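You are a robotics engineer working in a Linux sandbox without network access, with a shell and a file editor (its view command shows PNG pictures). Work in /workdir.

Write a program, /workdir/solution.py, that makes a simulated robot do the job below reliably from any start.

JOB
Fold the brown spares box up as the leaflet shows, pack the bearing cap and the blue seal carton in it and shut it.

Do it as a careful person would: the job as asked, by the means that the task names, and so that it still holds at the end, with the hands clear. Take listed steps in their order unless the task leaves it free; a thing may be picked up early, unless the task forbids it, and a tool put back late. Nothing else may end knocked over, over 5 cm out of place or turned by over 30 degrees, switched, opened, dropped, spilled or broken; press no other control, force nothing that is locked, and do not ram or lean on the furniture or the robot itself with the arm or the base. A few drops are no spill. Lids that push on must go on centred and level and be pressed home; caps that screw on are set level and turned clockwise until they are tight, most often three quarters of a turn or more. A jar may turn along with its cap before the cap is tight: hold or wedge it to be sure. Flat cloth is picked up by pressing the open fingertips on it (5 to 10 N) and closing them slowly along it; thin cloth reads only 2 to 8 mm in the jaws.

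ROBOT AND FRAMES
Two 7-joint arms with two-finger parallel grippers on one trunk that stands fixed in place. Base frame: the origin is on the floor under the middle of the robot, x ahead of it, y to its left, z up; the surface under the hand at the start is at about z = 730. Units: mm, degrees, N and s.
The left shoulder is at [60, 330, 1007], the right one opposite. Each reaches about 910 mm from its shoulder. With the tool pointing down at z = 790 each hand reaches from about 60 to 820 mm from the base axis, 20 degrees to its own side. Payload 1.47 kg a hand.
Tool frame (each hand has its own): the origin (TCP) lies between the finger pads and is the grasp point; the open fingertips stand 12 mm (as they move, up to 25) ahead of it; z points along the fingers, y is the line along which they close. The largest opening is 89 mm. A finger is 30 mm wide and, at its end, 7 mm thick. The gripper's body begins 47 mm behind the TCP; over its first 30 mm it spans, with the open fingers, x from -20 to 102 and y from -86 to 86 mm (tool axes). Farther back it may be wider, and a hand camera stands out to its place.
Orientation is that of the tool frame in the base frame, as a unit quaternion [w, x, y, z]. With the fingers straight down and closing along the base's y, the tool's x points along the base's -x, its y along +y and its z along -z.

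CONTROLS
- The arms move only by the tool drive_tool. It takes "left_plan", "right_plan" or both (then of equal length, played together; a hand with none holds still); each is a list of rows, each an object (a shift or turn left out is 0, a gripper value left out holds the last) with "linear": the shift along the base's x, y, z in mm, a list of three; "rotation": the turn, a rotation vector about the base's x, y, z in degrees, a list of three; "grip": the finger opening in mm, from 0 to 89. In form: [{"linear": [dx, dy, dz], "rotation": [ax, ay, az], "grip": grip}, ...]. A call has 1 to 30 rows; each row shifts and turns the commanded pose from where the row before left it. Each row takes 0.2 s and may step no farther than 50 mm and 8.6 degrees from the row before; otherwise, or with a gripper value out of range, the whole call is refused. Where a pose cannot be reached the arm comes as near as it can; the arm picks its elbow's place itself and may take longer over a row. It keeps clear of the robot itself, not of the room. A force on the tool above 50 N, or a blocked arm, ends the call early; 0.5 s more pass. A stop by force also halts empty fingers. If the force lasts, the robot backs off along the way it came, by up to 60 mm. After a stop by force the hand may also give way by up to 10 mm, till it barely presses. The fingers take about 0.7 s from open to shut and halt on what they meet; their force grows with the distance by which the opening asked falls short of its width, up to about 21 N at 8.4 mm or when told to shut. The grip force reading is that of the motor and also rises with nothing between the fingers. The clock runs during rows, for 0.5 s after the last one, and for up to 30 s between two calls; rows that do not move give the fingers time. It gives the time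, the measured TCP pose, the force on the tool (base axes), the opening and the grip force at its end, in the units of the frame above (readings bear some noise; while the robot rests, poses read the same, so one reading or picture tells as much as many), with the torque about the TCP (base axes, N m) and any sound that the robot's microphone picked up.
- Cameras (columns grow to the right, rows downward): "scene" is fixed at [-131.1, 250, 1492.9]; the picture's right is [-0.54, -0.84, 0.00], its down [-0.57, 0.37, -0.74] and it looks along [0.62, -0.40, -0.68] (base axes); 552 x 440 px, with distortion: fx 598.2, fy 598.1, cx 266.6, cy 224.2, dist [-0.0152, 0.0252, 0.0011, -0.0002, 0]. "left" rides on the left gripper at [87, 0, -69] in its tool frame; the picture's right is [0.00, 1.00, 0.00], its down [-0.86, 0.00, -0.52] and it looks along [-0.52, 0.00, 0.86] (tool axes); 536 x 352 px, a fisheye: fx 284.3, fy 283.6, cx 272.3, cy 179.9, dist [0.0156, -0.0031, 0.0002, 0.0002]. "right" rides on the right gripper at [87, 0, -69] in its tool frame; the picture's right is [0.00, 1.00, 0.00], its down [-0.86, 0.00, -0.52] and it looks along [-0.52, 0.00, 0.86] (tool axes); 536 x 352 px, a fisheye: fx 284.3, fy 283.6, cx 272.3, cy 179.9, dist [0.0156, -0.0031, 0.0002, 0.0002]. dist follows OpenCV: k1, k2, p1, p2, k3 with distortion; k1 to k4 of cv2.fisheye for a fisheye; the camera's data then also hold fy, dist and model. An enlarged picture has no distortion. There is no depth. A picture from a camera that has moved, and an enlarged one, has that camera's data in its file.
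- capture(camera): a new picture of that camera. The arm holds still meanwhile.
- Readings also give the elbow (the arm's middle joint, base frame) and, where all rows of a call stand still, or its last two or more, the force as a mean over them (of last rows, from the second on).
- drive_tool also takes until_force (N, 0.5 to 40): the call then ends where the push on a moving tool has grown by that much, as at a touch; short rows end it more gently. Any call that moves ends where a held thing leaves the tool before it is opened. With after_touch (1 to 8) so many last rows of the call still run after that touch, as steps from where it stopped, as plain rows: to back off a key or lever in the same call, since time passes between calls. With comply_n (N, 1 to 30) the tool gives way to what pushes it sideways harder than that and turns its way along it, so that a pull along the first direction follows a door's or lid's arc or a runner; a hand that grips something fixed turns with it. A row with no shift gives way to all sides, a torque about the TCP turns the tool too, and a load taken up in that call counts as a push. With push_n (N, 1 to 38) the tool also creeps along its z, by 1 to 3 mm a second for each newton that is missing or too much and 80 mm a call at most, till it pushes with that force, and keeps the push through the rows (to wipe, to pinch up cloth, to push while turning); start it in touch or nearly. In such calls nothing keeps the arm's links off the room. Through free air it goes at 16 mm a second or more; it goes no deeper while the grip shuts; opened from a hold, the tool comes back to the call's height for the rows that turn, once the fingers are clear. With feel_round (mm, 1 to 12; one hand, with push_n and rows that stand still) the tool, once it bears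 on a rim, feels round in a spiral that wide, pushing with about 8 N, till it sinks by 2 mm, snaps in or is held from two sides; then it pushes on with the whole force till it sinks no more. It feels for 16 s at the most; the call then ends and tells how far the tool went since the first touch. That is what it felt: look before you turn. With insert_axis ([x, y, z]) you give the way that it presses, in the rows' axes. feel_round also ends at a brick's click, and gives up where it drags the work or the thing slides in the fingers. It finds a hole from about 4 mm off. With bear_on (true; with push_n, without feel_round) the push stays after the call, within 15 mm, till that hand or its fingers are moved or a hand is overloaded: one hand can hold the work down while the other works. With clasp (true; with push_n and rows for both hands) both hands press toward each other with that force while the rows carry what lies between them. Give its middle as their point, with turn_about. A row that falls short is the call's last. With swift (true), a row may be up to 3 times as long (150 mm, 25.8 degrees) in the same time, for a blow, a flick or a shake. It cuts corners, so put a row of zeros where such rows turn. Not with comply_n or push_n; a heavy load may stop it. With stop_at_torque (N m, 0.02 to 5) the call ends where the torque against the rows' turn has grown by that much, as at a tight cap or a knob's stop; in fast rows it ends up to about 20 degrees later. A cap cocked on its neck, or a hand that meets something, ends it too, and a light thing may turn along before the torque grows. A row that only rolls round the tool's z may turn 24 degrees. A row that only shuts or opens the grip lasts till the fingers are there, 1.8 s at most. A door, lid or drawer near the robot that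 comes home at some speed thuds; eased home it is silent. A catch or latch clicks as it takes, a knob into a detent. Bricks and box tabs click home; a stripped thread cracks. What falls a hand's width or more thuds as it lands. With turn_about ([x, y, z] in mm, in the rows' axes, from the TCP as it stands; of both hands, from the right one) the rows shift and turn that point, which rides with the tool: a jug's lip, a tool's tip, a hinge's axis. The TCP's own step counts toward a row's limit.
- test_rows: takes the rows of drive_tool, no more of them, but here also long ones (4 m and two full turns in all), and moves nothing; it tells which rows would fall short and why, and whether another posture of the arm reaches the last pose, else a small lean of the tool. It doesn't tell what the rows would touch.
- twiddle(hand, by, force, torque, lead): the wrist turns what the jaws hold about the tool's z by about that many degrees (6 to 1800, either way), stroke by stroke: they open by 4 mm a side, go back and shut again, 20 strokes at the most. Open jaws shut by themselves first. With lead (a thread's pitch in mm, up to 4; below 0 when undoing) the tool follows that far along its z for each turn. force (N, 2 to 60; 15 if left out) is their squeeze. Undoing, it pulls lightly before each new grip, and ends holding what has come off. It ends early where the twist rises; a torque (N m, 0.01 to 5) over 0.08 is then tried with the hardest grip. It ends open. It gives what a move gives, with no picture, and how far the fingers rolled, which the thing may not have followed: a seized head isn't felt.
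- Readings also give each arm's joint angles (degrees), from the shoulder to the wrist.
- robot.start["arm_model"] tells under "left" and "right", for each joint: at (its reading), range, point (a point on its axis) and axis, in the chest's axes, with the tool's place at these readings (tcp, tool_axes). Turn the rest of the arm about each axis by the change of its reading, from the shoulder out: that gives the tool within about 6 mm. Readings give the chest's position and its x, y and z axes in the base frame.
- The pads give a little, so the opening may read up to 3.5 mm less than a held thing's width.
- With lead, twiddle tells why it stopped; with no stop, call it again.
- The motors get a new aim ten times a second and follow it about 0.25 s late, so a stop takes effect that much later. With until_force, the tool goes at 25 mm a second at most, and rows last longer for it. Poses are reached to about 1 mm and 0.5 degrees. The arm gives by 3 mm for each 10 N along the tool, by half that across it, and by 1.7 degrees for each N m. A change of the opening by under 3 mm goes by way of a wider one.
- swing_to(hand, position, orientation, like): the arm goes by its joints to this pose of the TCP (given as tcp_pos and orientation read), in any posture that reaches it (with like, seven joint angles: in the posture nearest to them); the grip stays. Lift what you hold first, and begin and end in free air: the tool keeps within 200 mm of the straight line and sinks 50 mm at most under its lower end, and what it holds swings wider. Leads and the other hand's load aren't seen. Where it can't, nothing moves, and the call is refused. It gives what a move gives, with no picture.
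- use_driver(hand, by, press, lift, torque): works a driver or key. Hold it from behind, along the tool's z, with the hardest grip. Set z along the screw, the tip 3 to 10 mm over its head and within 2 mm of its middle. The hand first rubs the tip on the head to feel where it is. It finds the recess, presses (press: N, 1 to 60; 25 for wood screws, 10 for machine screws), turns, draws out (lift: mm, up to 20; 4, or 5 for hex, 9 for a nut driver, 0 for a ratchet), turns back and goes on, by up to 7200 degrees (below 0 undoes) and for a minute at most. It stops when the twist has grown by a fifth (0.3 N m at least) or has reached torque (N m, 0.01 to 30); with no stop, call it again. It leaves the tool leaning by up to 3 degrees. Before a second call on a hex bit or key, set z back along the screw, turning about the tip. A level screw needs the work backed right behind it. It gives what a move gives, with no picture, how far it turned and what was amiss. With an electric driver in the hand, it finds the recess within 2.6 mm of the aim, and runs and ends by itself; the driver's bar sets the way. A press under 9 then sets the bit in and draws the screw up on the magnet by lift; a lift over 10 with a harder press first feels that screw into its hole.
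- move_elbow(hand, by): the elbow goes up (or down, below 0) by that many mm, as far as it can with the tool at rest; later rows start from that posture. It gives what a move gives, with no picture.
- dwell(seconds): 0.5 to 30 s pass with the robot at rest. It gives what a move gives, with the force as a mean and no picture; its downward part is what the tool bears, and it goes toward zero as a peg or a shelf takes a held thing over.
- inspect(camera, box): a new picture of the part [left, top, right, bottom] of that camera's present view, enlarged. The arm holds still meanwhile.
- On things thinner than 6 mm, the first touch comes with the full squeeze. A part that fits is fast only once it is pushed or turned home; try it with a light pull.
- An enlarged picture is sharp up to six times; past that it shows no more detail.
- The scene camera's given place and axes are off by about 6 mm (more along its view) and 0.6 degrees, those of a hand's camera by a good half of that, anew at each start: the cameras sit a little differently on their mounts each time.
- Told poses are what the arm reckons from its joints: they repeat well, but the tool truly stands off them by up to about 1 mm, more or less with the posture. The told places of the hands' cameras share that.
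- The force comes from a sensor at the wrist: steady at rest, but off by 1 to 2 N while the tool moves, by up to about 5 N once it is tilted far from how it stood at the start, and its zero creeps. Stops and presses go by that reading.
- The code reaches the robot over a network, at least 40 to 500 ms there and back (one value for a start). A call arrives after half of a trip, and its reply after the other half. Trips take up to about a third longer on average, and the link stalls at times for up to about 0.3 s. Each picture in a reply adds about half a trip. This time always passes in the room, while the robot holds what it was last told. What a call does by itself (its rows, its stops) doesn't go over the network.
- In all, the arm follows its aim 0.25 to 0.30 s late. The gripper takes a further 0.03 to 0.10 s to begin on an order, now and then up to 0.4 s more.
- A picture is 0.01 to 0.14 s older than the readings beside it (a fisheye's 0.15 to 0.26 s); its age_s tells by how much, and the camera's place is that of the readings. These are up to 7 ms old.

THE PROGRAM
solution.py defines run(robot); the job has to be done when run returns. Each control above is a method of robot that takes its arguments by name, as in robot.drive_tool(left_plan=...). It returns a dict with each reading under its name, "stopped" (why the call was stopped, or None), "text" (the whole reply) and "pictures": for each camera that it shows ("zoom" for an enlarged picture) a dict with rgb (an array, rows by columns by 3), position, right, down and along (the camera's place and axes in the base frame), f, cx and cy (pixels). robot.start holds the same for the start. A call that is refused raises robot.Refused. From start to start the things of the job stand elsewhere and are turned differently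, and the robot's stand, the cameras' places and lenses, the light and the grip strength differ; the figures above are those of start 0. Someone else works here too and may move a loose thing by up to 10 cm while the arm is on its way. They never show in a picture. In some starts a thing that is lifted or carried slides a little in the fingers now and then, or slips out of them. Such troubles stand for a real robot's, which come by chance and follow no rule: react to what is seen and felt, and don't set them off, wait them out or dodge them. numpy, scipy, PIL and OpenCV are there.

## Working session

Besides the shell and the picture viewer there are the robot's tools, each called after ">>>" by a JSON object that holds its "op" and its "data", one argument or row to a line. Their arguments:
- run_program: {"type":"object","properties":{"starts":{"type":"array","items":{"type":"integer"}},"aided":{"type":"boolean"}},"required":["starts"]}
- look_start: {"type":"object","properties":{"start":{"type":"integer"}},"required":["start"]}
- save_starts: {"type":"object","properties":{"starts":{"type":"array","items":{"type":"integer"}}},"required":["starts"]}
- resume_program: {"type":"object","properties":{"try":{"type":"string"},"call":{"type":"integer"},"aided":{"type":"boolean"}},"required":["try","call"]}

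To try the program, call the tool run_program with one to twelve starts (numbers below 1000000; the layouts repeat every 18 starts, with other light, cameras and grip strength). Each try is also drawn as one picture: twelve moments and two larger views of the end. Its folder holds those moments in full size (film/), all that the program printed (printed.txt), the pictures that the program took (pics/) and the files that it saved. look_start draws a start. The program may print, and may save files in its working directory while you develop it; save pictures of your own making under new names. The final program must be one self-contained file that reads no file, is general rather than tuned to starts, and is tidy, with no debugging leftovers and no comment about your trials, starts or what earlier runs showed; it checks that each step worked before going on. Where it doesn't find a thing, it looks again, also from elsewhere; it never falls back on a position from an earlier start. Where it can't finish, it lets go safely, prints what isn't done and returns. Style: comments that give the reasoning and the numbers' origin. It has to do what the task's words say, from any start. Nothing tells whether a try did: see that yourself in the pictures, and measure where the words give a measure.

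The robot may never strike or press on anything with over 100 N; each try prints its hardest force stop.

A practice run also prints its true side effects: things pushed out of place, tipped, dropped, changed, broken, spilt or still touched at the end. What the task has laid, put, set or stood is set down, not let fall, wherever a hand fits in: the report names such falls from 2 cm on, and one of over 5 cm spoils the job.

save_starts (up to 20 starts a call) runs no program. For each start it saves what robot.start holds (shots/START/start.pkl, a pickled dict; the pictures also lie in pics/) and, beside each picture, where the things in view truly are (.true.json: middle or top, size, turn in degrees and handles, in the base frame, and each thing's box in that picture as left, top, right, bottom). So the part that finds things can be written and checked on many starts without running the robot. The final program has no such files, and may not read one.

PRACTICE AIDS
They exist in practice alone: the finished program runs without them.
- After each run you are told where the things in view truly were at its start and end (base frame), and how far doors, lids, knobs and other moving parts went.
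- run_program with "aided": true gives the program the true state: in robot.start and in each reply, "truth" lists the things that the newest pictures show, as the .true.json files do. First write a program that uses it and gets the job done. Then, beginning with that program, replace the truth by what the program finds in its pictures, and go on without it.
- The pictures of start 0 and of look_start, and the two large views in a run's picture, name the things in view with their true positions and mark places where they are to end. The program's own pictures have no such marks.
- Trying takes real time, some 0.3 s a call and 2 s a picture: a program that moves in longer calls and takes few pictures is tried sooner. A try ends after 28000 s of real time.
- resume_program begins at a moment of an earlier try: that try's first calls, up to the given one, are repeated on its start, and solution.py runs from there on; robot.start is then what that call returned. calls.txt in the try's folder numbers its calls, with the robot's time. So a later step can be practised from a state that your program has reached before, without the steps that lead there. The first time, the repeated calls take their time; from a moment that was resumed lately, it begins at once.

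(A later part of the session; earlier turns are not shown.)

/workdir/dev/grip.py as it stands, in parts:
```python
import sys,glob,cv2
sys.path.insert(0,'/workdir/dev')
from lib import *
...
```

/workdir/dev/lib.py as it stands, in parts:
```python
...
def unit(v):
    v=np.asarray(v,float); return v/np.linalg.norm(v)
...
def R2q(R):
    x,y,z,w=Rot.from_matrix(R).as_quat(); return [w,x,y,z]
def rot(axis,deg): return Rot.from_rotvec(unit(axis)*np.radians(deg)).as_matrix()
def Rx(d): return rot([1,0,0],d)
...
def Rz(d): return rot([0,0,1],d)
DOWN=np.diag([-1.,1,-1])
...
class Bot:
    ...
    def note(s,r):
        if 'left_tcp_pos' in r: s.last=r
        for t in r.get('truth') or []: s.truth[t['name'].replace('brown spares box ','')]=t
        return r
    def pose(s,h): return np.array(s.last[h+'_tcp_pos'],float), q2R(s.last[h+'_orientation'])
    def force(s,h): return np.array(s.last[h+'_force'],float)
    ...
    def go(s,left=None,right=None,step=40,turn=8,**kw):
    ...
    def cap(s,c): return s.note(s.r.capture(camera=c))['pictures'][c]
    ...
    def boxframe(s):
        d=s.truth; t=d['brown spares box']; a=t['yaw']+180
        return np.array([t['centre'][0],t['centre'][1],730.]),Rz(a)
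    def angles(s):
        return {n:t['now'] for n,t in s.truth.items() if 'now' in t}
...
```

View /workdir/tmp/a.png

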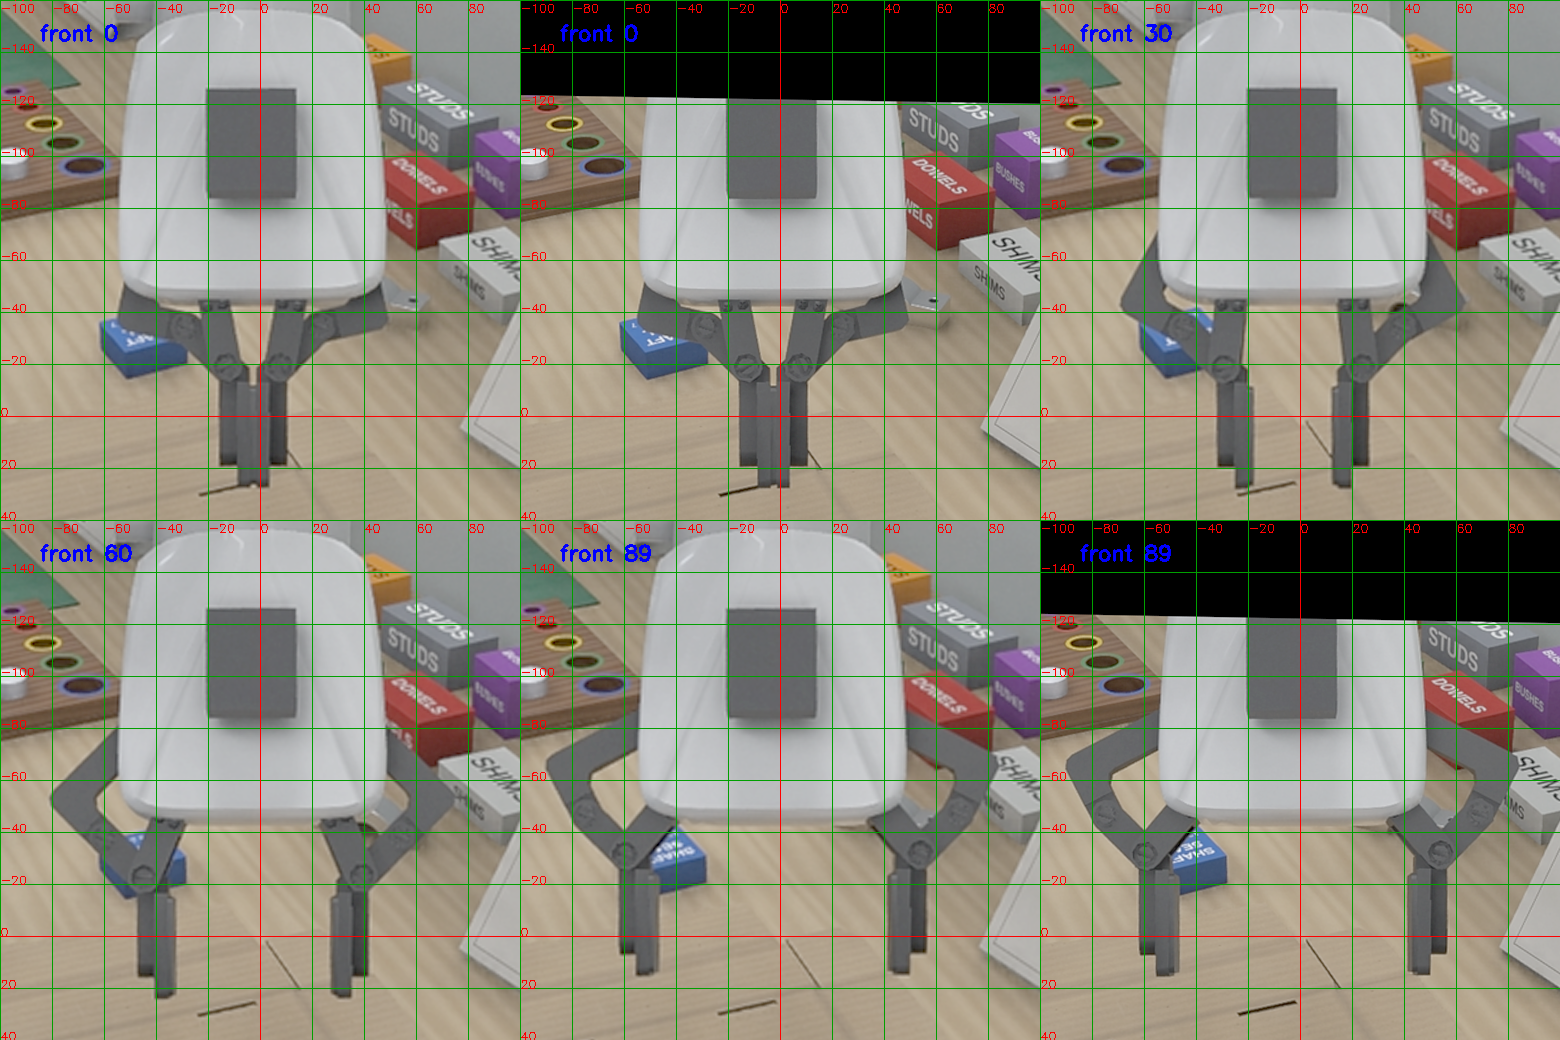

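View /workdir/tmp/b.png

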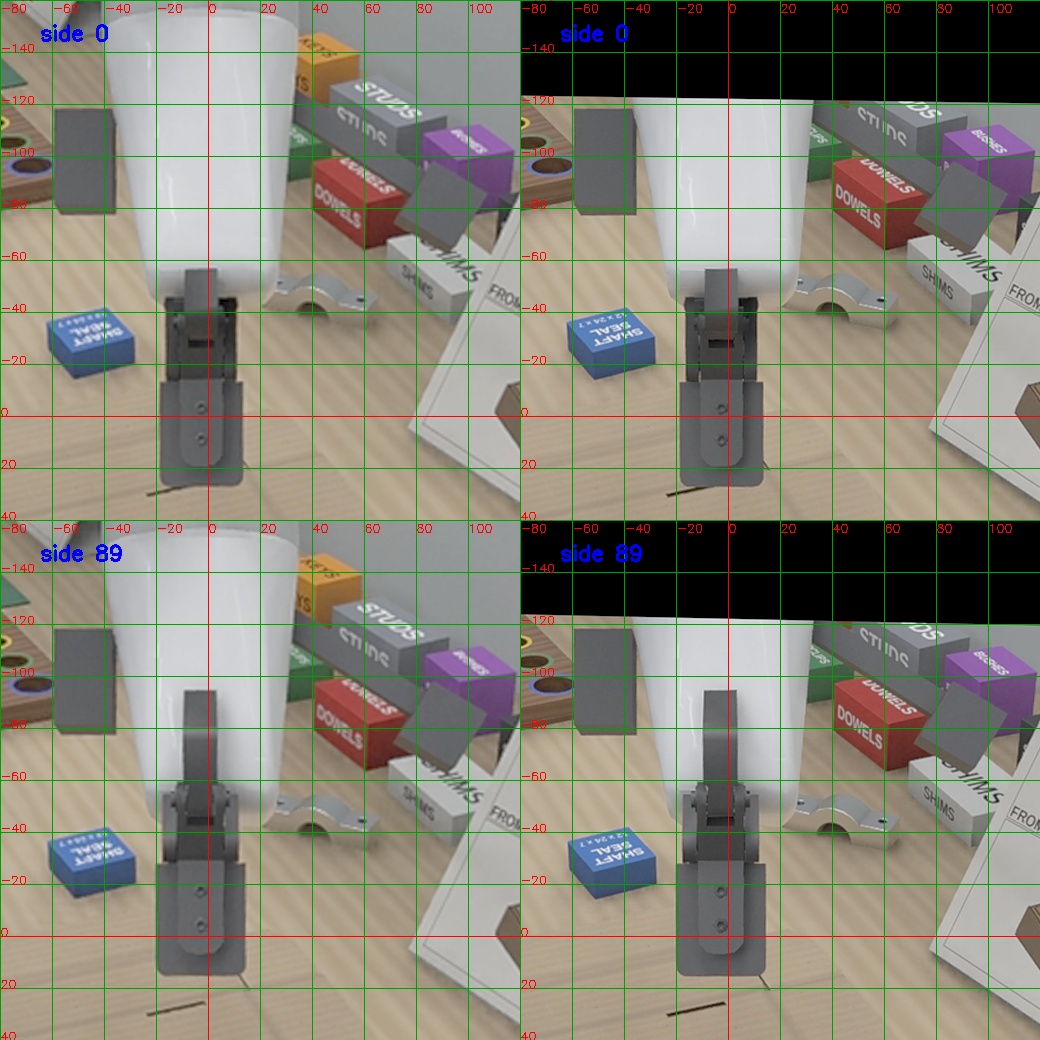

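```bash
cd /workdir; python3 -c "
import pickle,json
for s in range(18):
    d=pickle.load(open(f'shots/{s}/start.pkl','rb'))
    m=d['arm_model']; print(s,d['chest position'],m['left']['point'][0],m['right']['point'][0],d['left_tcp_pos'],d['right_tcp_pos'],d['left_joint angles'],d['right_joint angles'],{c:(p['rgb'].shape[:2],p['f'],p.get('model')) for c,p in d['pictures'].items()})
"
cat >> dev/lib.py <<'EOF'
SHORT={'left side':'Ls','right side':'Rs','left front ear':'LF','right front ear':'RF','left back ear':'LB','right back ear':'RB','front wall':'fw','wall top':'wt','inner wall':'iw','back wall':'bw','lid':'lid','left lid wing':'Lw','right lid wing':'Rw','lid flap':'fl'}
def report(b,tag,c=None,B=None,hands=('left','right')):
    if c is None: c,B=np.zeros(3),np.eye(3)
    a=b.angles(); t=b.truth.get('brown spares box',{})
    s=f"{b.last['clock']:6.1f} {tag:10s}"
    for h in hands:
        p,R=b.pose(h); s+=f" {h[0]}tip{(p+25*R[:,2]-c)@B} F{b.force(h)@B}"
    s+=' | '+' '.join(f'{v}={a[k]:.0f}' for k,v in SHORT.items() if k in a and abs(a[k])>.6)
    if t: s+=f" | {t['centre']} {t['yaw']} {t['tilt']}"
    print(s)
EOF
cat > solution.py <<'EOF'
import sys; sys.path.insert(0,'/workdir/dev')
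from lib import *
def run(robot):
    b=Bot(robot); c,B=b.boxframe(); t0=time.time()
    print(b.angles())
    def T(p,R): return (c+B@np.array(p,float)-25*(B@R)[:,2],B@R,0)
    def D(h,lin,n=1,**kw):
        r=b.note(robot.drive_tool(**{h+'_plan':[{'linear':(B@np.array(lin,float)).tolist()}]*n},**kw))
        if r['stopped']: print('   stopped:',r['stopped'])
        return r
    RL=Rx(-25)@Rz(-90)@DOWN
    RR=Rz(90)@DOWN
    b.go(left=[T([20,40,100],RL),T([20,40,15],RL)],right=[T([-162,0,150],RR),T([-162,0,15],RR)])
    report(b,'start',c,B)
    r=D('left',[0,0,-2],12,until_force=4); print(r['text']); report(b,'touch',c,B)
    r=D('left',[0,0,0],5,push_n=12,bear_on=True); print(r['text']);report(b,'bear',c,B)
    D('right',[0,0,-1],20,until_force=2); report(b,'table',c,B)
    D('right',[0,0,0],2); report(b,'table',c,B)
    D('right',[0,0,.7],1); report(b,'up',c,B)
    D('right',[1,0,0],10,until_force=3); report(b,'edge',c,B)
    L=52.5; last=np.array([-L,0,0])
    for a in [3,6,10,15,20,30,40]:
        p=np.array([-L*np.cos(np.radians(a)),0,L*np.sin(np.radians(a))])
        D('right',p-last); last=p; report(b,f'a{a}',c,B)
    b.cap('scene'); report(b,f'cap',c,B)
    for i in range(14):
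        D('right',[5,0,0]); report(b,f'push',c,B)
    for i in range(14):
        D('right',[-5,0,0]); report(b,f'back',c,B)
    for i in range(3):
        b.note(robot.dwell(seconds=10)); report(b,f'wait',c,B)
    b.cap('scene'); report(b,f'cap',c,B)
    print(time.time()-t0)
EOF
```

```text
0 [-0.1, -0.1, 1007.0] [60.0, 330.0, 0.0] [60.0, -330.0, 0.0] [449.9, 109.1, 1042.3] [466.4, -363.7, 966.7] [32.3, -6.1, -2.6, 111.2, -0.3, 74.9, -150.2] [75.3, -38.4, -67.1, 127.0, -36.6, 73.8, -154.7] {'scene': ((440, 552), 598.2, 'radial'), 'right': ((352, 536), 284.3, 'fisheye'), 'left': ((352, 536), 284.3, 'fisheye')}
1 [0.0, 0.0, 1007.0] [60.0, 330.0, 0.0] [60.0, -330.0, 0.0] [541.5, 303.7, 1003.2] [567.6, -205.6, 970.9] [106.1, -41.8, -80.9, 106.7, -41.5, 83.5, -145.9] [-52.6, 41.4, 86.8, 101.4, -42.2, 79.3, -137.4] {'scene': ((440, 552), 598.2, 'radial'), 'right': ((352, 536), 284.3, 'fisheye'), 'left': ((352, 536), 284.3, 'fisheye')}
2 [-0.1, 0.0, 1007.1] [60.0, 330.0, 0.0] [60.0, -330.0, 0.0] [406.6, 529.9, 1052.2] [430.8, -316.5, 1065.3] [-29.0, -15.3, -0.8, 118.7, -0.2, 76.6, 150.3] [60.7, -32.6, -44.4, 120.6, -22.3, 84.4, -156.6] {'scene': ((440, 552), 598.2, 'radial'), 'right': ((352, 536), 284.3, 'fisheye'), 'left': ((352, 536), 284.3, 'fisheye')}
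3 [0.2, 0.0, 1007.0] [60.0, 330.0, 0.0] [60.0, -330.0, 0.0] [412.8, 209.0, 1052.2] [438.1, -151.6, 1071.0] [37.8, -21.6, -15.7, 123.4, -5.8, 77.5, -155.6] [86.1, -20.9, -50.8, 112.1, -16.4, 81.8, -140.4] {'scene': ((440, 552), 598.2, 'radial'), 'right': ((352, 536), 284.3, 'fisheye'), 'left': ((352, 536), 284.3, 'fisheye')}
4 [0.0, 0.1, 1007.1] [60.0, 330.0, 0.0] [60.0, -330.0, 0.0] [432.8, 164.8, 997.8] [578.9, -298.3, 966.7] [39.1, -13.3, -13.9, 125.4, -3.4, 67.6, -153.1] [116.2, -44.9, -90.8, 102.2, -45.3, 80.7, -145.6] {'scene': ((440, 552), 598.2, 'radial'), 'right': ((352, 536), 284.3, 'fisheye'), 'left': ((352, 536), 284.3, 'fisheye')}
5 [-0.1, 0.0, 1007.2] [60.0, 330.0, 0.0] [60.0, -330.0, 0.0] [433.3, 163.9, 1067.7] [579.3, -322.4, 980.5] [39.7, -14.2, -13.7, 114.7, -3.4, 79.1, -152.9] [113.6, -45.4, -88.9, 100.8, -45.9, 83.1, -148.0] {'scene': ((440, 552), 598.2, 'radial'), 'right': ((352, 536), 284.3, 'fisheye'), 'left': ((352, 536), 284.3, 'fisheye')}
6 [-0.0, -0.1, 1006.9] [60.0, 330.0, 0.0] [60.0, -330.0, 0.0] [433.5, 163.0, 1005.0] [433.6, -276.9, 995.5] [39.3, -13.3, -13.9, 124.2, -3.4, 68.7, -153.0] [74.7, -36.6, -54.3, 129.6, -29.9, 75.9, -145.5] {'scene': ((440, 552), 470.4, 'radial'), 'right': ((352, 536), 284.3, 'fisheye'), 'left': ((352, 536), 284.3, 'fisheye')}
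7 [-0.1, -0.1, 1007.1] [60.0, 330.0, 0.0] [60.0, -330.0, 0.0] [520.7, 117.8, 963.8] [479.0, -342.4, 1034.0] [12.1, 7.5, 13.2, 108.7, -1.9, 64.0, -154.0] [-76.2, -29.1, 61.0, 116.9, 25.7, 79.4, 156.3] {'scene': ((440, 552), 441.2, 'radial'), 'right': ((352, 536), 284.3, 'fisheye'), 'left': ((352, 536), 284.3, 'fisheye')}
8 [0.1, 0.1, 1007.1] [60.0, 330.0, 0.0] [60.0, -330.0, 0.0] [390.3, 25.5, 1060.8] [464.4, -362.6, 1056.8] [33.5, -6.1, 8.6, 108.2, 1.0, 77.7, -138.2] [-60.7, -22.5, 46.7, 116.5, 16.5, 79.8, 160.7] {'scene': ((440, 552), 391.5, 'radial'), 'right': ((352, 536), 284.3, 'fisheye'), 'left': ((352, 536), 284.3, 'fisheye')}
9 [-0.1, 0.1, 1007.1] [60.0, 330.0, 0.0] [60.0, -330.0, 0.0] [429.2, 247.1, 1039.0] [449.0, -111.6, 993.8] [70.6, -30.8, -46.2, 123.7, -22.1, 79.6, -146.9] [29.0, -5.4, 0.3, 118.5, 0.0, 66.9, -150.7] {'scene': ((440, 552), 484.3, 'radial'), 'right': ((352, 536), 284.3, 'fisheye'), 'left': ((352, 536), 284.3, 'fisheye')}
10 [0.1, -0.0, 1007.0] [60.0, 330.0, 0.0] [60.0, -330.0, 0.0] [512.8, 185.5, 971.1] [481.0, -232.7, 1012.2] [8.1, 1.0, 9.7, 115.1, -0.2, 63.9, -162.2] [96.2, -32.9, -68.3, 117.1, -31.0, 78.2, -141.4] {'scene': ((440, 552), 463.2, 'radial'), 'right': ((352, 536), 284.3, 'fisheye'), 'left': ((352, 536), 284.3, 'fisheye')}
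11 [-0.0, -0.1, 1006.9] [60.0, 330.0, 0.0] [60.0, -330.0, 0.0] [454.4, 451.7, 1003.4] [551.0, -15.2, 977.6] [-56.3, -15.1, 35.6, 123.5, 9.3, 69.2, 155.0] [11.6, 23.8, 26.6, 86.4, -11.0, 72.3, -140.5] {'scene': ((440, 552), 598.2, 'radial'), 'right': ((352, 536), 284.3, 'fisheye'), 'left': ((352, 536), 284.3, 'fisheye')}
12 [0.0, -0.0, 1007.0] [60.0, 330.0, 0.0] [60.0, -330.0, 0.0] [421.9, 190.8, 1037.6] [492.2, -309.0, 979.7] [38.8, -18.5, -15.3, 123.3, -5.0, 74.6, -154.4] [82.6, -27.2, -69.9, 121.7, -27.2, 70.4, -155.2] {'scene': ((440, 552), 493.8, 'radial'), 'right': ((352, 536), 284.3, 'fisheye'), 'left': ((352, 536), 284.3, 'fisheye')}
13 [0.0, 0.0, 1007.0] [60.0, 330.0, 0.0] [60.0, -330.0, 0.0] [437.2, 152.9, 1047.5] [535.1, -340.0, 982.9] [40.2, -12.5, -13.5, 116.5, -3.0, 75.7, -152.1] [-98.7, -27.7, 85.4, 112.2, 29.1, 72.5, 156.6] {'scene': ((440, 552), 442.3, 'radial'), 'right': ((352, 536), 284.3, 'fisheye'), 'left': ((352, 536), 284.3, 'fisheye')}
14 [-0.1, -0.1, 1006.9] [60.0, 330.0, 0.0] [60.0, -330.0, 0.0] [425.1, 183.8, 1001.4] [416.7, -201.3, 1053.3] [38.6, -16.4, -15.0, 127.5, -4.5, 68.5, -154.2] [80.6, -32.1, -47.1, 121.3, -23.2, 82.3, -138.6] {'scene': ((440, 552), 445.4, 'radial'), 'right': ((352, 536), 284.3, 'fisheye'), 'left': ((352, 536), 284.3, 'fisheye')}
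15 [-0.2, -0.1, 1007.1] [60.0, 330.0, 0.0] [60.0, -330.0, 0.0] [466.2, 648.8, 994.9] [608.3, -268.2, 971.8] [-35.1, 8.0, -3.2, 102.7, 0.5, 69.4, 141.5] [-52.1, 43.1, 81.1, 93.8, -43.1, 81.1, -146.1] {'scene': ((440, 552), 598.2, 'radial'), 'right': ((352, 536), 284.3, 'fisheye'), 'left': ((352, 536), 284.3, 'fisheye')}
16 [-0.1, -0.0, 1007.0] [60.0, 330.0, 0.0] [60.0, -330.0, 0.0] [424.4, 324.0, 1071.4] [448.0, -116.0, 987.8] [75.6, -44.7, -50.5, 119.3, -32.9, 92.4, -146.7] [31.9, -5.8, -2.9, 119.9, -0.3, 65.9, -150.9] {'scene': ((440, 552), 484.0, 'radial'), 'right': ((352, 536), 284.3, 'fisheye'), 'left': ((352, 536), 284.3, 'fisheye')}
17 [0.0, -0.1, 1007.0] [60.0, 330.0, 0.0] [60.0, -330.0, 0.0] [455.7, 81.2, 985.5] [374.1, -273.2, 1071.4] [28.3, -1.0, 3.9, 115.0, 0.1, 66.0, -147.8] [72.7, -47.1, -40.5, 126.5, -28.5, 92.4, -138.7] {'scene': ((440, 552), 598.2, 'radial'), 'right': ((352, 536), 284.3, 'fisheye'), 'left': ((352, 536), 284.3, 'fisheye')}
```

>>> {"op": "run_program", "data": {
  "starts": [9],
  "aided": true
}}

```text
start 9: the program ran to its end; ended at 88 s after 47 calls; force stops 0; side effects: none; picture: runs/005_start9/film.png
truly, at the start (base frame, mm): brown spares box middle [441.0, -4.0, 731.0], turned 171.0 degrees; bearing cap middle [689.0, 107.0, 742.0], turned -1.0 degrees; brown spares box inside top [441.0, -5.0, 733.0], turned 171.0 degrees; blue seal carton middle [508.0, 283.0, 741.0], turned 109.0 degrees; brown spares box back wall middle [423.0, -115.0, 731.0], turned to -0.0 degrees (shut 90.0, open 0.0); brown spares box left back ear middle [549.0, -134.0, 731.0], turned to 0.0 degrees (shut 90.0, open 0.0); brown spares box lid middle [406.0, -220.0, 731.0], turned to 0.0 degrees (shut 90.0, open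 0.0); brown spares box left side middle [567.0, -24.0, 731.0], turned to 0.0 degrees (shut 90.0, open 0.0); brown spares box left lid wing middle [521.0, -242.0, 731.0], turned to 0.0 degrees (shut 90.0, open 0.0); brown spares box right back ear middle [298.0, -94.0, 731.0], turned to 0.0 degrees (shut 90.0, open 0.0); brown spares box right lid wing middle [290.0, -205.0, 731.0], turned to 0.0 degrees (shut 90.0, open 0.0); brown spares box right side middle [315.0, 16.0, 731.0], turned to 0.0 degrees (shut 90.0, open 0.0); brown spares box inner wall middle [468.0, 164.0, 731.0], turned to -0.0 degrees (shut 90.0, open 0.0); brown spares box wall top middle [463.0, 136.0, 731.0], turned to -0.0 degrees (shut 90.0, open 0.0); brown spares box front wall middle [459.0, 107.0, 731.0], turned to -0.0 degrees (shut 90.0, open 0.0); brown spares box lid flap middle [390.0, -321.0, 731.0], turned to 0.0 degrees (shut 90.0, open 0.0)
truly, at the end (base frame, mm): brown spares box middle [441.0, -4.0, 731.0], turned 171.0 degrees; bearing cap middle [689.0, 107.0, 742.0], turned -1.0 degrees; brown spares box inside top [441.0, -5.0, 733.0], turned 171.0 degrees; blue seal carton middle [508.0, 283.0, 741.0], turned 109.0 degrees; brown spares box front wall middle [459.0, 107.0, 731.0], turned to -0.0 degrees (shut 90.0, open 0.0); brown spares box wall top middle [463.0, 136.0, 731.0], turned to -0.0 degrees (shut 90.0, open 0.0); brown spares box inner wall middle [468.0, 164.0, 731.0], turned to -0.0 degrees (shut 90.0, open 0.0); brown spares box left front ear middle [584.0, 87.0, 731.0], turned to -0.0 degrees (shut 90.0, open 0.0); brown spares box right front ear middle [333.0, 127.0, 731.0], turned to -0.0 degrees (shut 90.0, open 0.0); brown spares box left side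 middle [567.0, -24.0, 731.0], turned to 0.0 degrees (shut 90.0, open 0.0); brown spares box right side middle [315.0, 16.0, 731.0], turned to 0.0 degrees (shut 90.0, open 0.0); brown spares box right back ear middle [298.0, -94.0, 731.0], turned to 0.0 degrees (shut 90.0, open 0.0); brown spares box back wall middle [423.0, -115.0, 731.0], turned to -0.0 degrees (shut 90.0, open 0.0); brown spares box left back ear middle [549.0, -134.0, 731.0], turned to 0.0 degrees (shut 90.0, open 0.0); brown spares box right lid wing middle [290.0, -205.0, 731.0], turned to 0.0 degrees (shut 90.0, open 0.0); brown spares box lid middle [406.0, -220.0, 731.0], turned to 0.0 degrees (shut 90.0, open 0.0)
truly, parts that move: brown spares box back wall turns from 90 (shut) to 0 (open) degrees: -0 at the start, -0 to -0 on the way, -0 at the end; brown spares box left back ear turns from 90 (shut) to 0 (open) degrees: 0 at the start, 0 to 0 on the way, 0 at the end; brown spares box lid turns from 90 (shut) to 0 (open) degrees: 0 at the start, 0 to 0 on the way, 0 at the end; brown spares box left side turns from 90 (shut) to 0 (open) degrees: 0 at the start, 0 to 0 on the way, 0 at the end; brown spares box left lid wing turns from 90 (shut) to 0 (open) degrees: 0 at the start, 0 to 0 on the way, 0 at the end; brown spares box right back ear turns from 90 (shut) to 0 (open) degrees: 0 at the start, 0 to 0 on the way, 0 at the end; brown spares box right lid wing turns from 90 (shut) to 0 (open) degrees: 0 at the start, 0 to 0 on the way, 0 at the end; brown spares box right side turns from 90 (shut) to 0 (open) degrees: 0 at the start, 0 to 0 on the way, 0 at the end
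 0.1] rtip[-53.   -9.8 172.2] F[-0.2  0.1  0. ] |  | [441.0, -4.0, 731.0] 171.0 0
  42.1 back       ltip[ 2.6 78.4 92. ] F[-0.2  0.1  0. ] rtip[-58.1 -10.4 171.9] F[0.3 0.  0.1] |  | [441.0, -4.0, 731.0] 171.0 0
  43.2 back       ltip[ 2.6 78.4 92. ] F[-0.3  0.2 -0.1] rtip[-63.1 -10.1 172. ] F[0.1 0.  0.1] |  | [441.0, -4.0, 731.0] 171.0 0
  44.3 back       ltip[ 2.6 78.4 92. ] F[-0.3  0.2  0. ] rtip[-68.  -10.2 172.2] F[0.2 0.  0.3] |  | [441.0, -4.0, 731.0] 171.0 0
  45.3 back       ltip[ 2.6 78.4 92. ] F[-0.3 -0.   0. ] rtip[-72.8 -10.6 172.2] F[-0.   0.2  0.2] |  | [441.0, -4.0, 731.0] 171.0 0
  46.3 back       ltip[ 2.6 78.4 92. ] F[-0.3 -0.1  0.1] rtip[-77.7 -10.5 172.4] F[ 0.  -0.1  0.4] |  | [441.0, -4.0, 731.0] 171.0 0
  47.4 back       ltip[ 2.6 78.4 92. ] F[-0.1 -0.   0. ] rtip[-82.5 -10.2 172.4] F[-0.1 -0.1  0.3] |  | [441.0, -4.0, 731.0] 171.0 0
  48.4 back       ltip[ 2.7 78.5 92. ] F[-0.2 -0.   0. ] rtip[-88.5 -10.  172.3] F[-0.   0.1 -0.1] |  | [441.0, -4.0, 731.0] 171.0 0
  49.4 back       ltip[ 2.6 78.4 92. ] F[-0.2 -0.1  0. ] rtip[-92.5 -10.5 172.2] F[ 0.1 -0.2  0.1] |  | [441.0, -4.0, 731.0] 171.0 0
  50.4 back       ltip[ 2.7 78.6 92. ] F[-0.2  0.2  0. ] rtip[-97.5 -10.8 172.2] F[0.4 0.1 0.1] |  | [441.0, -4.0, 731.0] 171.0 0
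  51.5 back       ltip[ 2.6 78.4 92. ] F[-0.2 -0.   0.2] rtip[-103.3  -10.   172. ] F[0.2 0.  0.2] |  | [441.0, -4.0, 731.0] 171.0 0
  52.5 back       ltip[ 2.6 78.4 92. ] F[-0.3  0.1  0.1] rtip[-107.6   -9.8  172.4] F[-0.2 -0.   0. ] |  | [441.0, -4.0, 731.0] 171.0 0
  53.6 back       ltip[ 2.7 78.5 92. ] F[-0.3  0.1  0.1] rtip[-112.5  -10.3  172.1] F[ 0.2 -0.2 -0.1] |  | [441.0, -4.0, 731.0] 171.0 0
  54.6 back       ltip[ 2.6 78.4 92. ] F[-0.4  0.   0.1] rtip[-117.7  -10.4  172.2] F[-0.1 -0.1  0.1] |  | [441.0, -4.0, 731.0] 171.0 0
  55.6 back       ltip[ 2.6 78.4 92. ] F[-0.3 -0.   0. ] rtip[-122.7  -10.3  172.2] F[0. 0. 0.] |  | [441.0, -4.0, 731.0] 171.0 0
  66.4 wait       ltip[ 2.7 78.5 92. ] F[-0.5  0.   0. ] rtip[-122.6  -10.3  172.2] F[-0.2 -0.1  0.1] |  | [441.0, -4.0, 731.0] 171.0 0
  77.2 wait       ltip[ 2.7 78.5 92. ] F[-0.2 -0.   0.1] rtip[-122.6  -10.3  172.2] F[ 0.  -0.1  0.3] |  | [441.0, -4.0, 731.0] 171.0 0
  88.0 wait       ltip[ 2.7 78.5 92. ] F[-0.3  0.1 -0.1] rtip[-122.6  -10.3  172.2] F[ 0.1 -0.2  0.1] |  | [441.0, -4.0, 731.0] 171.0 0
  88.0 cap        ltip[ 2.7 78.5 92. ] F[-0.3  0.1 -0.1] rtip[-122.6  -10.3  172.2] F[ 0.1 -0.2  0.1] |  | [441.0, -4.0, 731.0] 171.0 0
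54.95029139518738
```

```bash
cd /workdir; head -c 3500 runs/005_start9/printed.txt
```

```text
{'back wall': -0.0, 'left back ear': 0.0, 'lid': 0.0, 'left side': 0.0, 'left lid wing': 0.0, 'right back ear': 0.0, 'right lid wing': 0.0, 'right side': 0.0, 'inner wall': -0.0, 'wall top': -0.0, 'front wall': -0.0, 'lid flap': 0.0}
   3.7 start      ltip[  1.8  94.2 149.7] F[-0.3 -0.7 -0.4] rtip[-145.3   -9.7  157.2] F[0.2 0.  0. ] |  | [441.0, -4.0, 731.0] 171.0 0
clock: 7.5
left_tcp_pos: [455.0, 95.3, 883.0]
left_orientation: [0.111, 0.577, 0.799, -0.127]
left_force: [-0.3, 0.1, -0.1]
left_ft_torque: [0.0, -0.01, 0.02]
left_gripper_width: 0.0
left_grasp_force: 17.9
left_joint angles: [132.4, -115.8, -64.5, 129.9, -92.4, 106.0, -175.6]
left_elbow: [278.9, 500.0, 900.0]
left hand out of reach, approached as far as the arm can: row 11 (row 11: joint 2, 7 at its end (1 is at the shoulder); short by 4.0 mm and 1.0 degrees)
right_tcp_pos: [296.0, 9.3, 912.2]
right_orientation: [-0.001, -0.598, 0.801, -0.001]
right_force: [0.1, 0.1, 0.0]
right_ft_torque: [0.0, 0.01, 0.0]
right_gripper_width: 0.0
right_grasp_force: 16.3
right_joint angles: [133.7, -25.9, -73.4, 132.3, -29.2, 59.3, -175.4]
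right_elbow: [176.0, -378.0, 1276.9]
left joints allow a turn about the tool's z of: [0.0, -350.0]
chest position: [-0.1, 0.1, 1007.1]
chest axes: [[1.0, 0.0, 0.0], [0.0, 1.0, 0.0], [0.0, 0.0, 1.0]]
   7.5 touch      ltip[  0.3  92.2 129.4] F[-0.3  0.1 -0.1] rtip[-145.3   -9.6  157.2] F[0.1 0.1 0. ] |  | [441.0, -4.0, 731.0] 171.0 0
clock: 9.3
left_tcp_pos: [455.1, 86.2, 859.9]
left_orientation: [0.111, 0.574, 0.802, -0.126]
left_force: [-0.3, 0.0, 0.1]
left_mean force: [-0.13, -0.12, 0.01]
left_still pressing with: 12
left_ft_torque: [0.01, -0.01, 0.03]
left_gripper_width: 0.0
left_grasp_force: 18.0
left_joint angles: [131.6, -116.8, -68.5, 130.6, -95.5, 103.7, -175.4]
left_elbow: [276.0, 499.9, 892.2]
right_tcp_pos: [296.0, 9.3, 912.2]
right_orientation: [-0.001, -0.598, 0.801, -0.001]
right_force: [0.1, 0.1, 0.1]
right_mean force: [0.02, 0.03, 0.05]
right_ft_torque: [-0.01, 0.01, 0.0]
right_gripper_width: 0.0
right_grasp_force: 16.6
right_joint angles: [133.7, -25.9, -73.4, 132.3, -29.2, 59.3, -175.4]
right_elbow: [176.0, -378.0, 1276.9]
left joints allow a turn about the tool's z of: [0.0, -350.0]
chest position: [-0.1, 0.1, 1007.1]
chest axes: [[1.0, 0.0, 0.0], [0.0, 1.0, 0.0], [0.0, 0.0, 1.0]]
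   9.3 bear       ltip[  1.9  83.3 106.3] F[-0.3 -0.   0.1] rtip[-145.3   -9.6  157.2] F[0.1 0.1 0.1] |  | [441.0, -4.0, 731.0] 171.0 0
  14.1 table      ltip[ 2.6 78.4 92. ] F[-0.3 -0.1 -0.1] rtip[-145.4   -9.3  137.8] F[0.  0.  0.1] |  | [441.0, -4.0, 731.0] 171.0 0
  15.4 table      ltip[ 2.7 78.5 92. ] F[-0.4 -0.2 -0.1] rtip[-145.4   -9.3  137.9] F[ 0.  -0.2  0.2] |  | [441.0, -4.0, 731.0] 171.0 0
  16.4 up         ltip[ 2.6 78.4 92. ] F[-0.4 -0.1  0. ] rtip[-145.4   -9.3  137.9] F[ 0.1 -0.2  0.2] |  | [441.0, -4.0, 731.0] 171.0 0
  19.2 edge       ltip[ 2.6 78.4 92. ] F[-0.3 -0.1  0.1] rtip[-135.1  -10.3  138.2] F[-0.1 -0.   0. ] |  | [441.0, -4.0, 731.0] 171.0 0
  20.2 a3         ltip[ 2.6 78.4 92. ] F[-0.3 -0.   0.1] rtip[-134.9   -9.4  141.2] F[-0.1 -0.1 -0.1] |  | [441.0, -4.0, 731.0] 171.0 0
  21.2 a6         ltip[ 2.6 78.4 92. ] F[-0.4  0.   0.1] rtip[-134.9   -9.6  143.4] F[0.3 0.1 0. ] |  | [441.0, -4.0, 731.0] 171.0 0
  22.3 a10        ltip[ 2.7 78.5 92. ] F[-0.2  0.1  0.1] rtip[-133.9  -10.   147.5] F[ 0.1 -0.2  0.1] |  | [441.0, -4.0, 731.0] 171.0 0
  23.3 a15        ltip[ 2.6 78.5 92. ] F[-0.2  0.1  0. ] rtip[-133.5   -9.2  151.9] F[ 0.4 -0.1  
```

View /workdir/runs/005_start9/film.png

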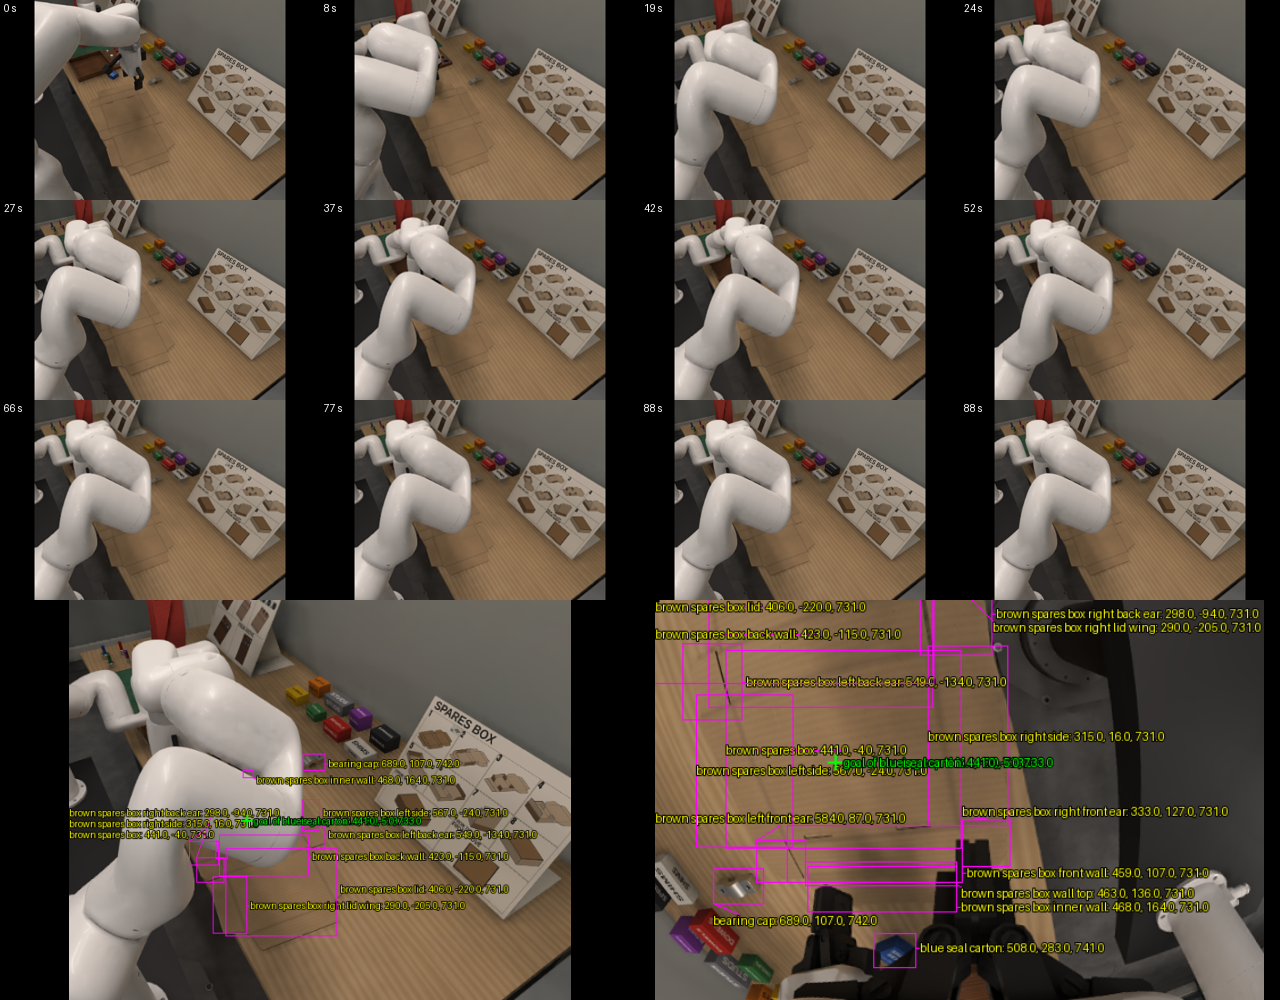

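```bash
cd /workdir; cat >> dev/lib.py <<'EOF'
def rodr(a,t):
    K=np.array([[0,-a[2],a[1]],[a[2],0,-a[0]],[-a[1],a[0],0]]); return np.eye(3)+np.sin(t)*K+(1-np.cos(t))*K@K
class Kin:
    def __init__(s,start,h):
        if 'arm_model' not in start: start=pickle.load(open('/workdir/shots/9/start.pkl','rb'))
        m=start['arm_model'][h]; s.h=h; o=np.array(start['chest position']); C=np.array(start['chest axes']).T
        s.q0=np.array(m['at']); s.lim=np.array(m['range']); s.P=np.array(m['point'])@C.T+o
        s.A=np.array([unit(a) for a in np.array(m['axis'])@C.T]); s.p=C@np.array(m['tcp'])+o; s.R=C@np.array(m['tool_axes']).T
    def fk(s,q):
        R=np.eye(3); t=np.zeros(3); P=[];A=[]
        for i in range(7):
            P.append(R@s.P[i]+t); A.append(R@s.A[i])
            Q=rodr(s.A[i],np.radians(q[i]-s.q0[i])); t=t+R@(s.P[i]-Q@s.P[i]); R=R@Q
        return R@s.p+t,R@s.R,np.array(P),np.array(A)
    def ik(s,p,R,q=None,q3=0):
        if q is None:
            d=p-250*R[:,2]-s.P[0]; az=np.degrees(np.arctan2(d[1],d[0])); taz=np.degrees(np.arctan2(R[1,0],R[0,0]))
            sg=1 if s.h=='left' else -1
            q=np.array([-sg*az,15,0,100,0,60,sg*((taz-az+180)%360-180)])
        q=np.array(q,float)
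        for i in range(60):
            pp,RR,P,A=s.fk(q); e=np.r_[(p-pp)/300,Rot.from_matrix(R@RR.T).as_rotvec()]
            J=np.vstack([np.cross(A,pp-P).T/300,A.T]); Ji=J.T@np.linalg.inv(J@J.T+1e-3*np.eye(6))
            n=np.zeros(7); n[2]=np.radians(q3-q[2])*.3
            dq=Ji@e+(np.eye(7)-np.linalg.pinv(J)@J)@n; dq*=min(1,.3/max(abs(dq).max(),1e-9))
            q=np.clip(q+np.degrees(dq),s.lim[:,0]+1,s.lim[:,1]-1)
            if abs(dq).max()<2e-4: break
        return q,np.linalg.norm(e)*300
def tool(az,lean=0,toward=0):
    """camera side at azimuth az; the hand's top leans by lean degrees toward azimuth toward"""
    return rot([-np.sin(np.radians(toward)),np.cos(np.radians(toward)),0],lean)@Rz(az-180)@DOWN
def tipz(g): return np.interp(g,[0,15,30,45,60,75,89],[25,25.4,25,23.7,21.3,17.5,12])
import builtins
_log=open('log.txt','a') if __import__('os').path.exists('.link') else None
def print(*a):
    builtins.print(*a,file=_log,flush=True)
class Ex(Bot):
    """experiments in the box's frame; places are those of the fingertips' middle"""
    def __init__(s,robot,frame=None):
        super().__init__(robot); s.K={h:Kin(robot.start,h) for h in('left','right')}
        s.c,s.B=frame if frame is not None else s.boxframe()
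    def T(s,p,R,g=0): return (s.c+s.B@np.array(p,float)-tipz(g)*(s.B@R)[:,2],s.B@R,g)
    def note(s,r):
        for k in r:
            if 'reach' in k or 'short' in k: print('   !!',k,r[k])
        return super().note(r)
    def swing(s,h,p,R,g=0):
        P,RR,_=s.T(p,R,g); q,e=s.K[h].ik(P,RR)
        s.note(s.r.swing_to(hand=h,position=P.tolist(),orientation=R2q(RR),like=q.tolist()))
        print('swing',h,q,round(e,1),s.last[h+'_joint angles'],s.last['stopped'])
    def D(s,h,lin,n=1,g=None,**kw):
        row={'linear':(s.B@np.array(lin,float)).tolist()}
        if g is not None: row['grip']=g
        r=s.note(s.r.drive_tool(**{h+'_plan':[row]*n},**kw))
        if r['stopped']: print('   stopped:',r['stopped'])
        return r
    def M(s,h,*wps,**kw): return s.go(**{h:[s.T(*w) for w in wps]},**kw)
    def tip(s,h):
        p,R=s.pose(h); return (p+tipz(s.last[h+'_gripper_width'])*R[:,2]-s.c)@s.B
    def rep(s,tag,hands=('left','right')):
        a=s.angles(); t=s.truth.get('brown spares box',{}); o=f"{s.last['clock']:6.1f} {tag:8s}"
        for h in hands: o+=f" {h[0]}{s.tip(h)} F{s.force(h)@s.B}"
        o+=' | '+' '.join(f'{v}={a[k]:.0f}' for k,v in SHORT.items() if k in a and abs(a[k])>.6)
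        if t: o+=f" | {(np.array(t['centre'])-s.c)@s.B} {t['yaw']:.0f} {t['tilt']}"
        print(o)
EOF
cat > solution.py <<'EOF'
import sys; sys.path.insert(0,'/workdir/dev')
from lib import *
def run(robot):
    b=Ex(robot); t0=time.time()
    RL=tool(0,25,45); RR=tool(-90)
    b.swing('left',[30,60,200],RL); b.swing('right',[-162,-20,200],RR)
    b.go(left=[b.T([30,40,15],RL)],right=[b.T([-162,-20,15],RR)])
    b.rep('start')
    r=b.D('left',[0,0,-2],12,until_force=4); print(r['text']); b.rep('touch')
    r=b.D('left',[0,0,0],5,push_n=12,bear_on=True);b.rep('bear')
    b.D('right',[0,0,-1],20,until_force=2); b.rep('table')
    b.D('right',[0,0,0],2); b.rep('table')
    b.D('right',[0,0,.7],1); b.rep('up')
    b.D('right',[1,0,0],10,until_force=3); b.rep('edge')
    L=52.5; last=np.array([-L,0,0]); H=['right']
    for a in [3,6,10,15,20,30,40]:
        p=np.array([-L*np.cos(np.radians(a)),0,L*np.sin(np.radians(a))])
        b.D('right',p-last); last=p; b.rep(f'a{a}',H)
    b.cap('scene'); b.rep(f'cap')
    for i in range(7):
        b.D('right',[10,0,0]); b.rep(f'push',H)
    for i in range(7):
        b.D('right',[-10,0,0]); b.rep(f'back',H)
    for i in range(3):
        b.note(robot.dwell(seconds=10)); b.rep(f'wait',H)
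    b.cap('scene'); b.rep(f'cap')
    print(time.time()-t0)
EOF
```

```text
(no output)
```

>>> {"op": "run_program", "data": {
  "starts": [9],
  "aided": true
}}

```text
start 9: the program ran to its end; ended at 80 s after 35 calls; force stops 0; side effects: spares box is still touched; picture: runs/006_start9/film.png
truly, at the start (base frame, mm): brown spares box middle [441.0, -4.0, 731.0], turned 171.0 degrees; bearing cap middle [689.0, 107.0, 742.0], turned -1.0 degrees; brown spares box inside top [441.0, -5.0, 733.0], turned 171.0 degrees; blue seal carton middle [508.0, 283.0, 741.0], turned 109.0 degrees; brown spares box back wall middle [423.0, -115.0, 731.0], turned to -0.0 degrees (shut 90.0, open 0.0); brown spares box left back ear middle [549.0, -134.0, 731.0], turned to 0.0 degrees (shut 90.0, open 0.0); brown spares box lid middle [406.0, -220.0, 731.0], turned to 0.0 degrees (shut 90.0, open 0.0); brown spares box left side middle [567.0, -24.0, 731.0], turned to 0.0 degrees (shut 90.0, open 0.0); brown spares box left lid wing middle [521.0, -242.0, 731.0], turned to 0.0 degrees (shut 90.0, open 0.0); brown spares box right back ear middle [298.0, -94.0, 731.0], turned to 0.0 degrees (shut 90.0, open 0.0); brown spares box right lid wing middle [290.0, -205.0, 731.0], turned to 0.0 degrees (shut 90.0, open 0.0); brown spares box right side middle [315.0, 16.0, 731.0], turned to 0.0 degrees (shut 90.0, open 0.0); brown spares box inner wall middle [468.0, 164.0, 731.0], turned to -0.0 degrees (shut 90.0, open 0.0); brown spares box wall top middle [463.0, 136.0, 731.0], turned to -0.0 degrees (shut 90.0, open 0.0); brown spares box front wall middle [459.0, 107.0, 731.0], turned to -0.0 degrees (shut 90.0, open 0.0); brown spares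 box lid flap middle [390.0, -321.0, 731.0], turned to 0.0 degrees (shut 90.0, open 0.0)
truly, at the end (base frame, mm): brown spares box middle [442.0, -5.0, 731.0], turned 171.0 degrees; bearing cap middle [689.0, 107.0, 742.0], turned -1.0 degrees; brown spares box inside top [441.0, -7.0, 733.0], turned 171.0 degrees; blue seal carton middle [508.0, 283.0, 741.0], turned 109.0 degrees; brown spares box right side middle [316.0, 15.0, 732.0], turned to 0.1 degrees (shut 90.0, open 0.0); brown spares box front wall middle [460.0, 106.0, 731.0], turned to 0.0 degrees (shut 90.0, open 0.0); brown spares box left side middle [567.0, -26.0, 731.0], turned to 0.0 degrees (shut 90.0, open 0.0); brown spares box wall top middle [464.0, 134.0, 732.0], turned to -0.0 degrees (shut 90.0, open 0.0); brown spares box right back ear middle [298.0, -95.0, 732.0], turned to 0.0 degrees (shut 90.0, open 0.0); brown spares box left front ear middle [585.0, 85.0, 732.0], turned to 0.0 degrees (shut 90.0, open 0.0); brown spares box inner wall middle [469.0, 162.0, 732.0], turned to -0.0 degrees (shut 90.0, open 0.0); brown spares box right front ear middle [334.0, 126.0, 732.0], turned to -0.0 degrees (shut 90.0, open 0.0); brown spares box back wall middle [423.0, -116.0, 731.0], turned to 0.0 degrees (shut 90.0, open 0.0); brown spares box left back ear middle [549.0, -136.0, 732.0], turned to 0.0 degrees (shut 90.0, open 0.0); brown spares box right lid wing middle [290.0, -206.0, 732.0], turned to 0.0 degrees (shut 90.0, open 0.0); brown spares box lid middle [406.0, -222.0, 732.0], turned to -0.0 degrees (shut 90.0, open 0.0)
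truly, parts that move: brown spares box back wall turns from 90 (shut) to 0 (open) degrees: -0 at the start, -0 to -0 on the way, 0 at the end; brown spares box left back ear turns from 90 (shut) to 0 (open) degrees: 0 at the start, 0 to 0 on the way, 0 at the end; brown spares box lid turns from 90 (shut) to 0 (open) degrees: 0 at the start, 0 to 0 on the way, -0 at the end; brown spares box left side turns from 90 (shut) to 0 (open) degrees: 0 at the start, 0 to 0 on the way, 0 at the end; brown spares box left lid wing turns from 90 (shut) to 0 (open) degrees: 0 at the start, 0 to 0 on the way, 0 at the end; brown spares box right back ear turns from 90 (shut) to 0 (open) degrees: 0 at the start, 0 to 0 on the way, 0 at the end; brown spares box right lid wing turns from 90 (shut) to 0 (open) degrees: 0 at the start, 0 to 0 on the way, 0 at the end; brown spares box right side turns from 90 (shut) to 0 (open) degrees: 0 at the start, 0 to 0.1 on the way, 0.1 at the end
```

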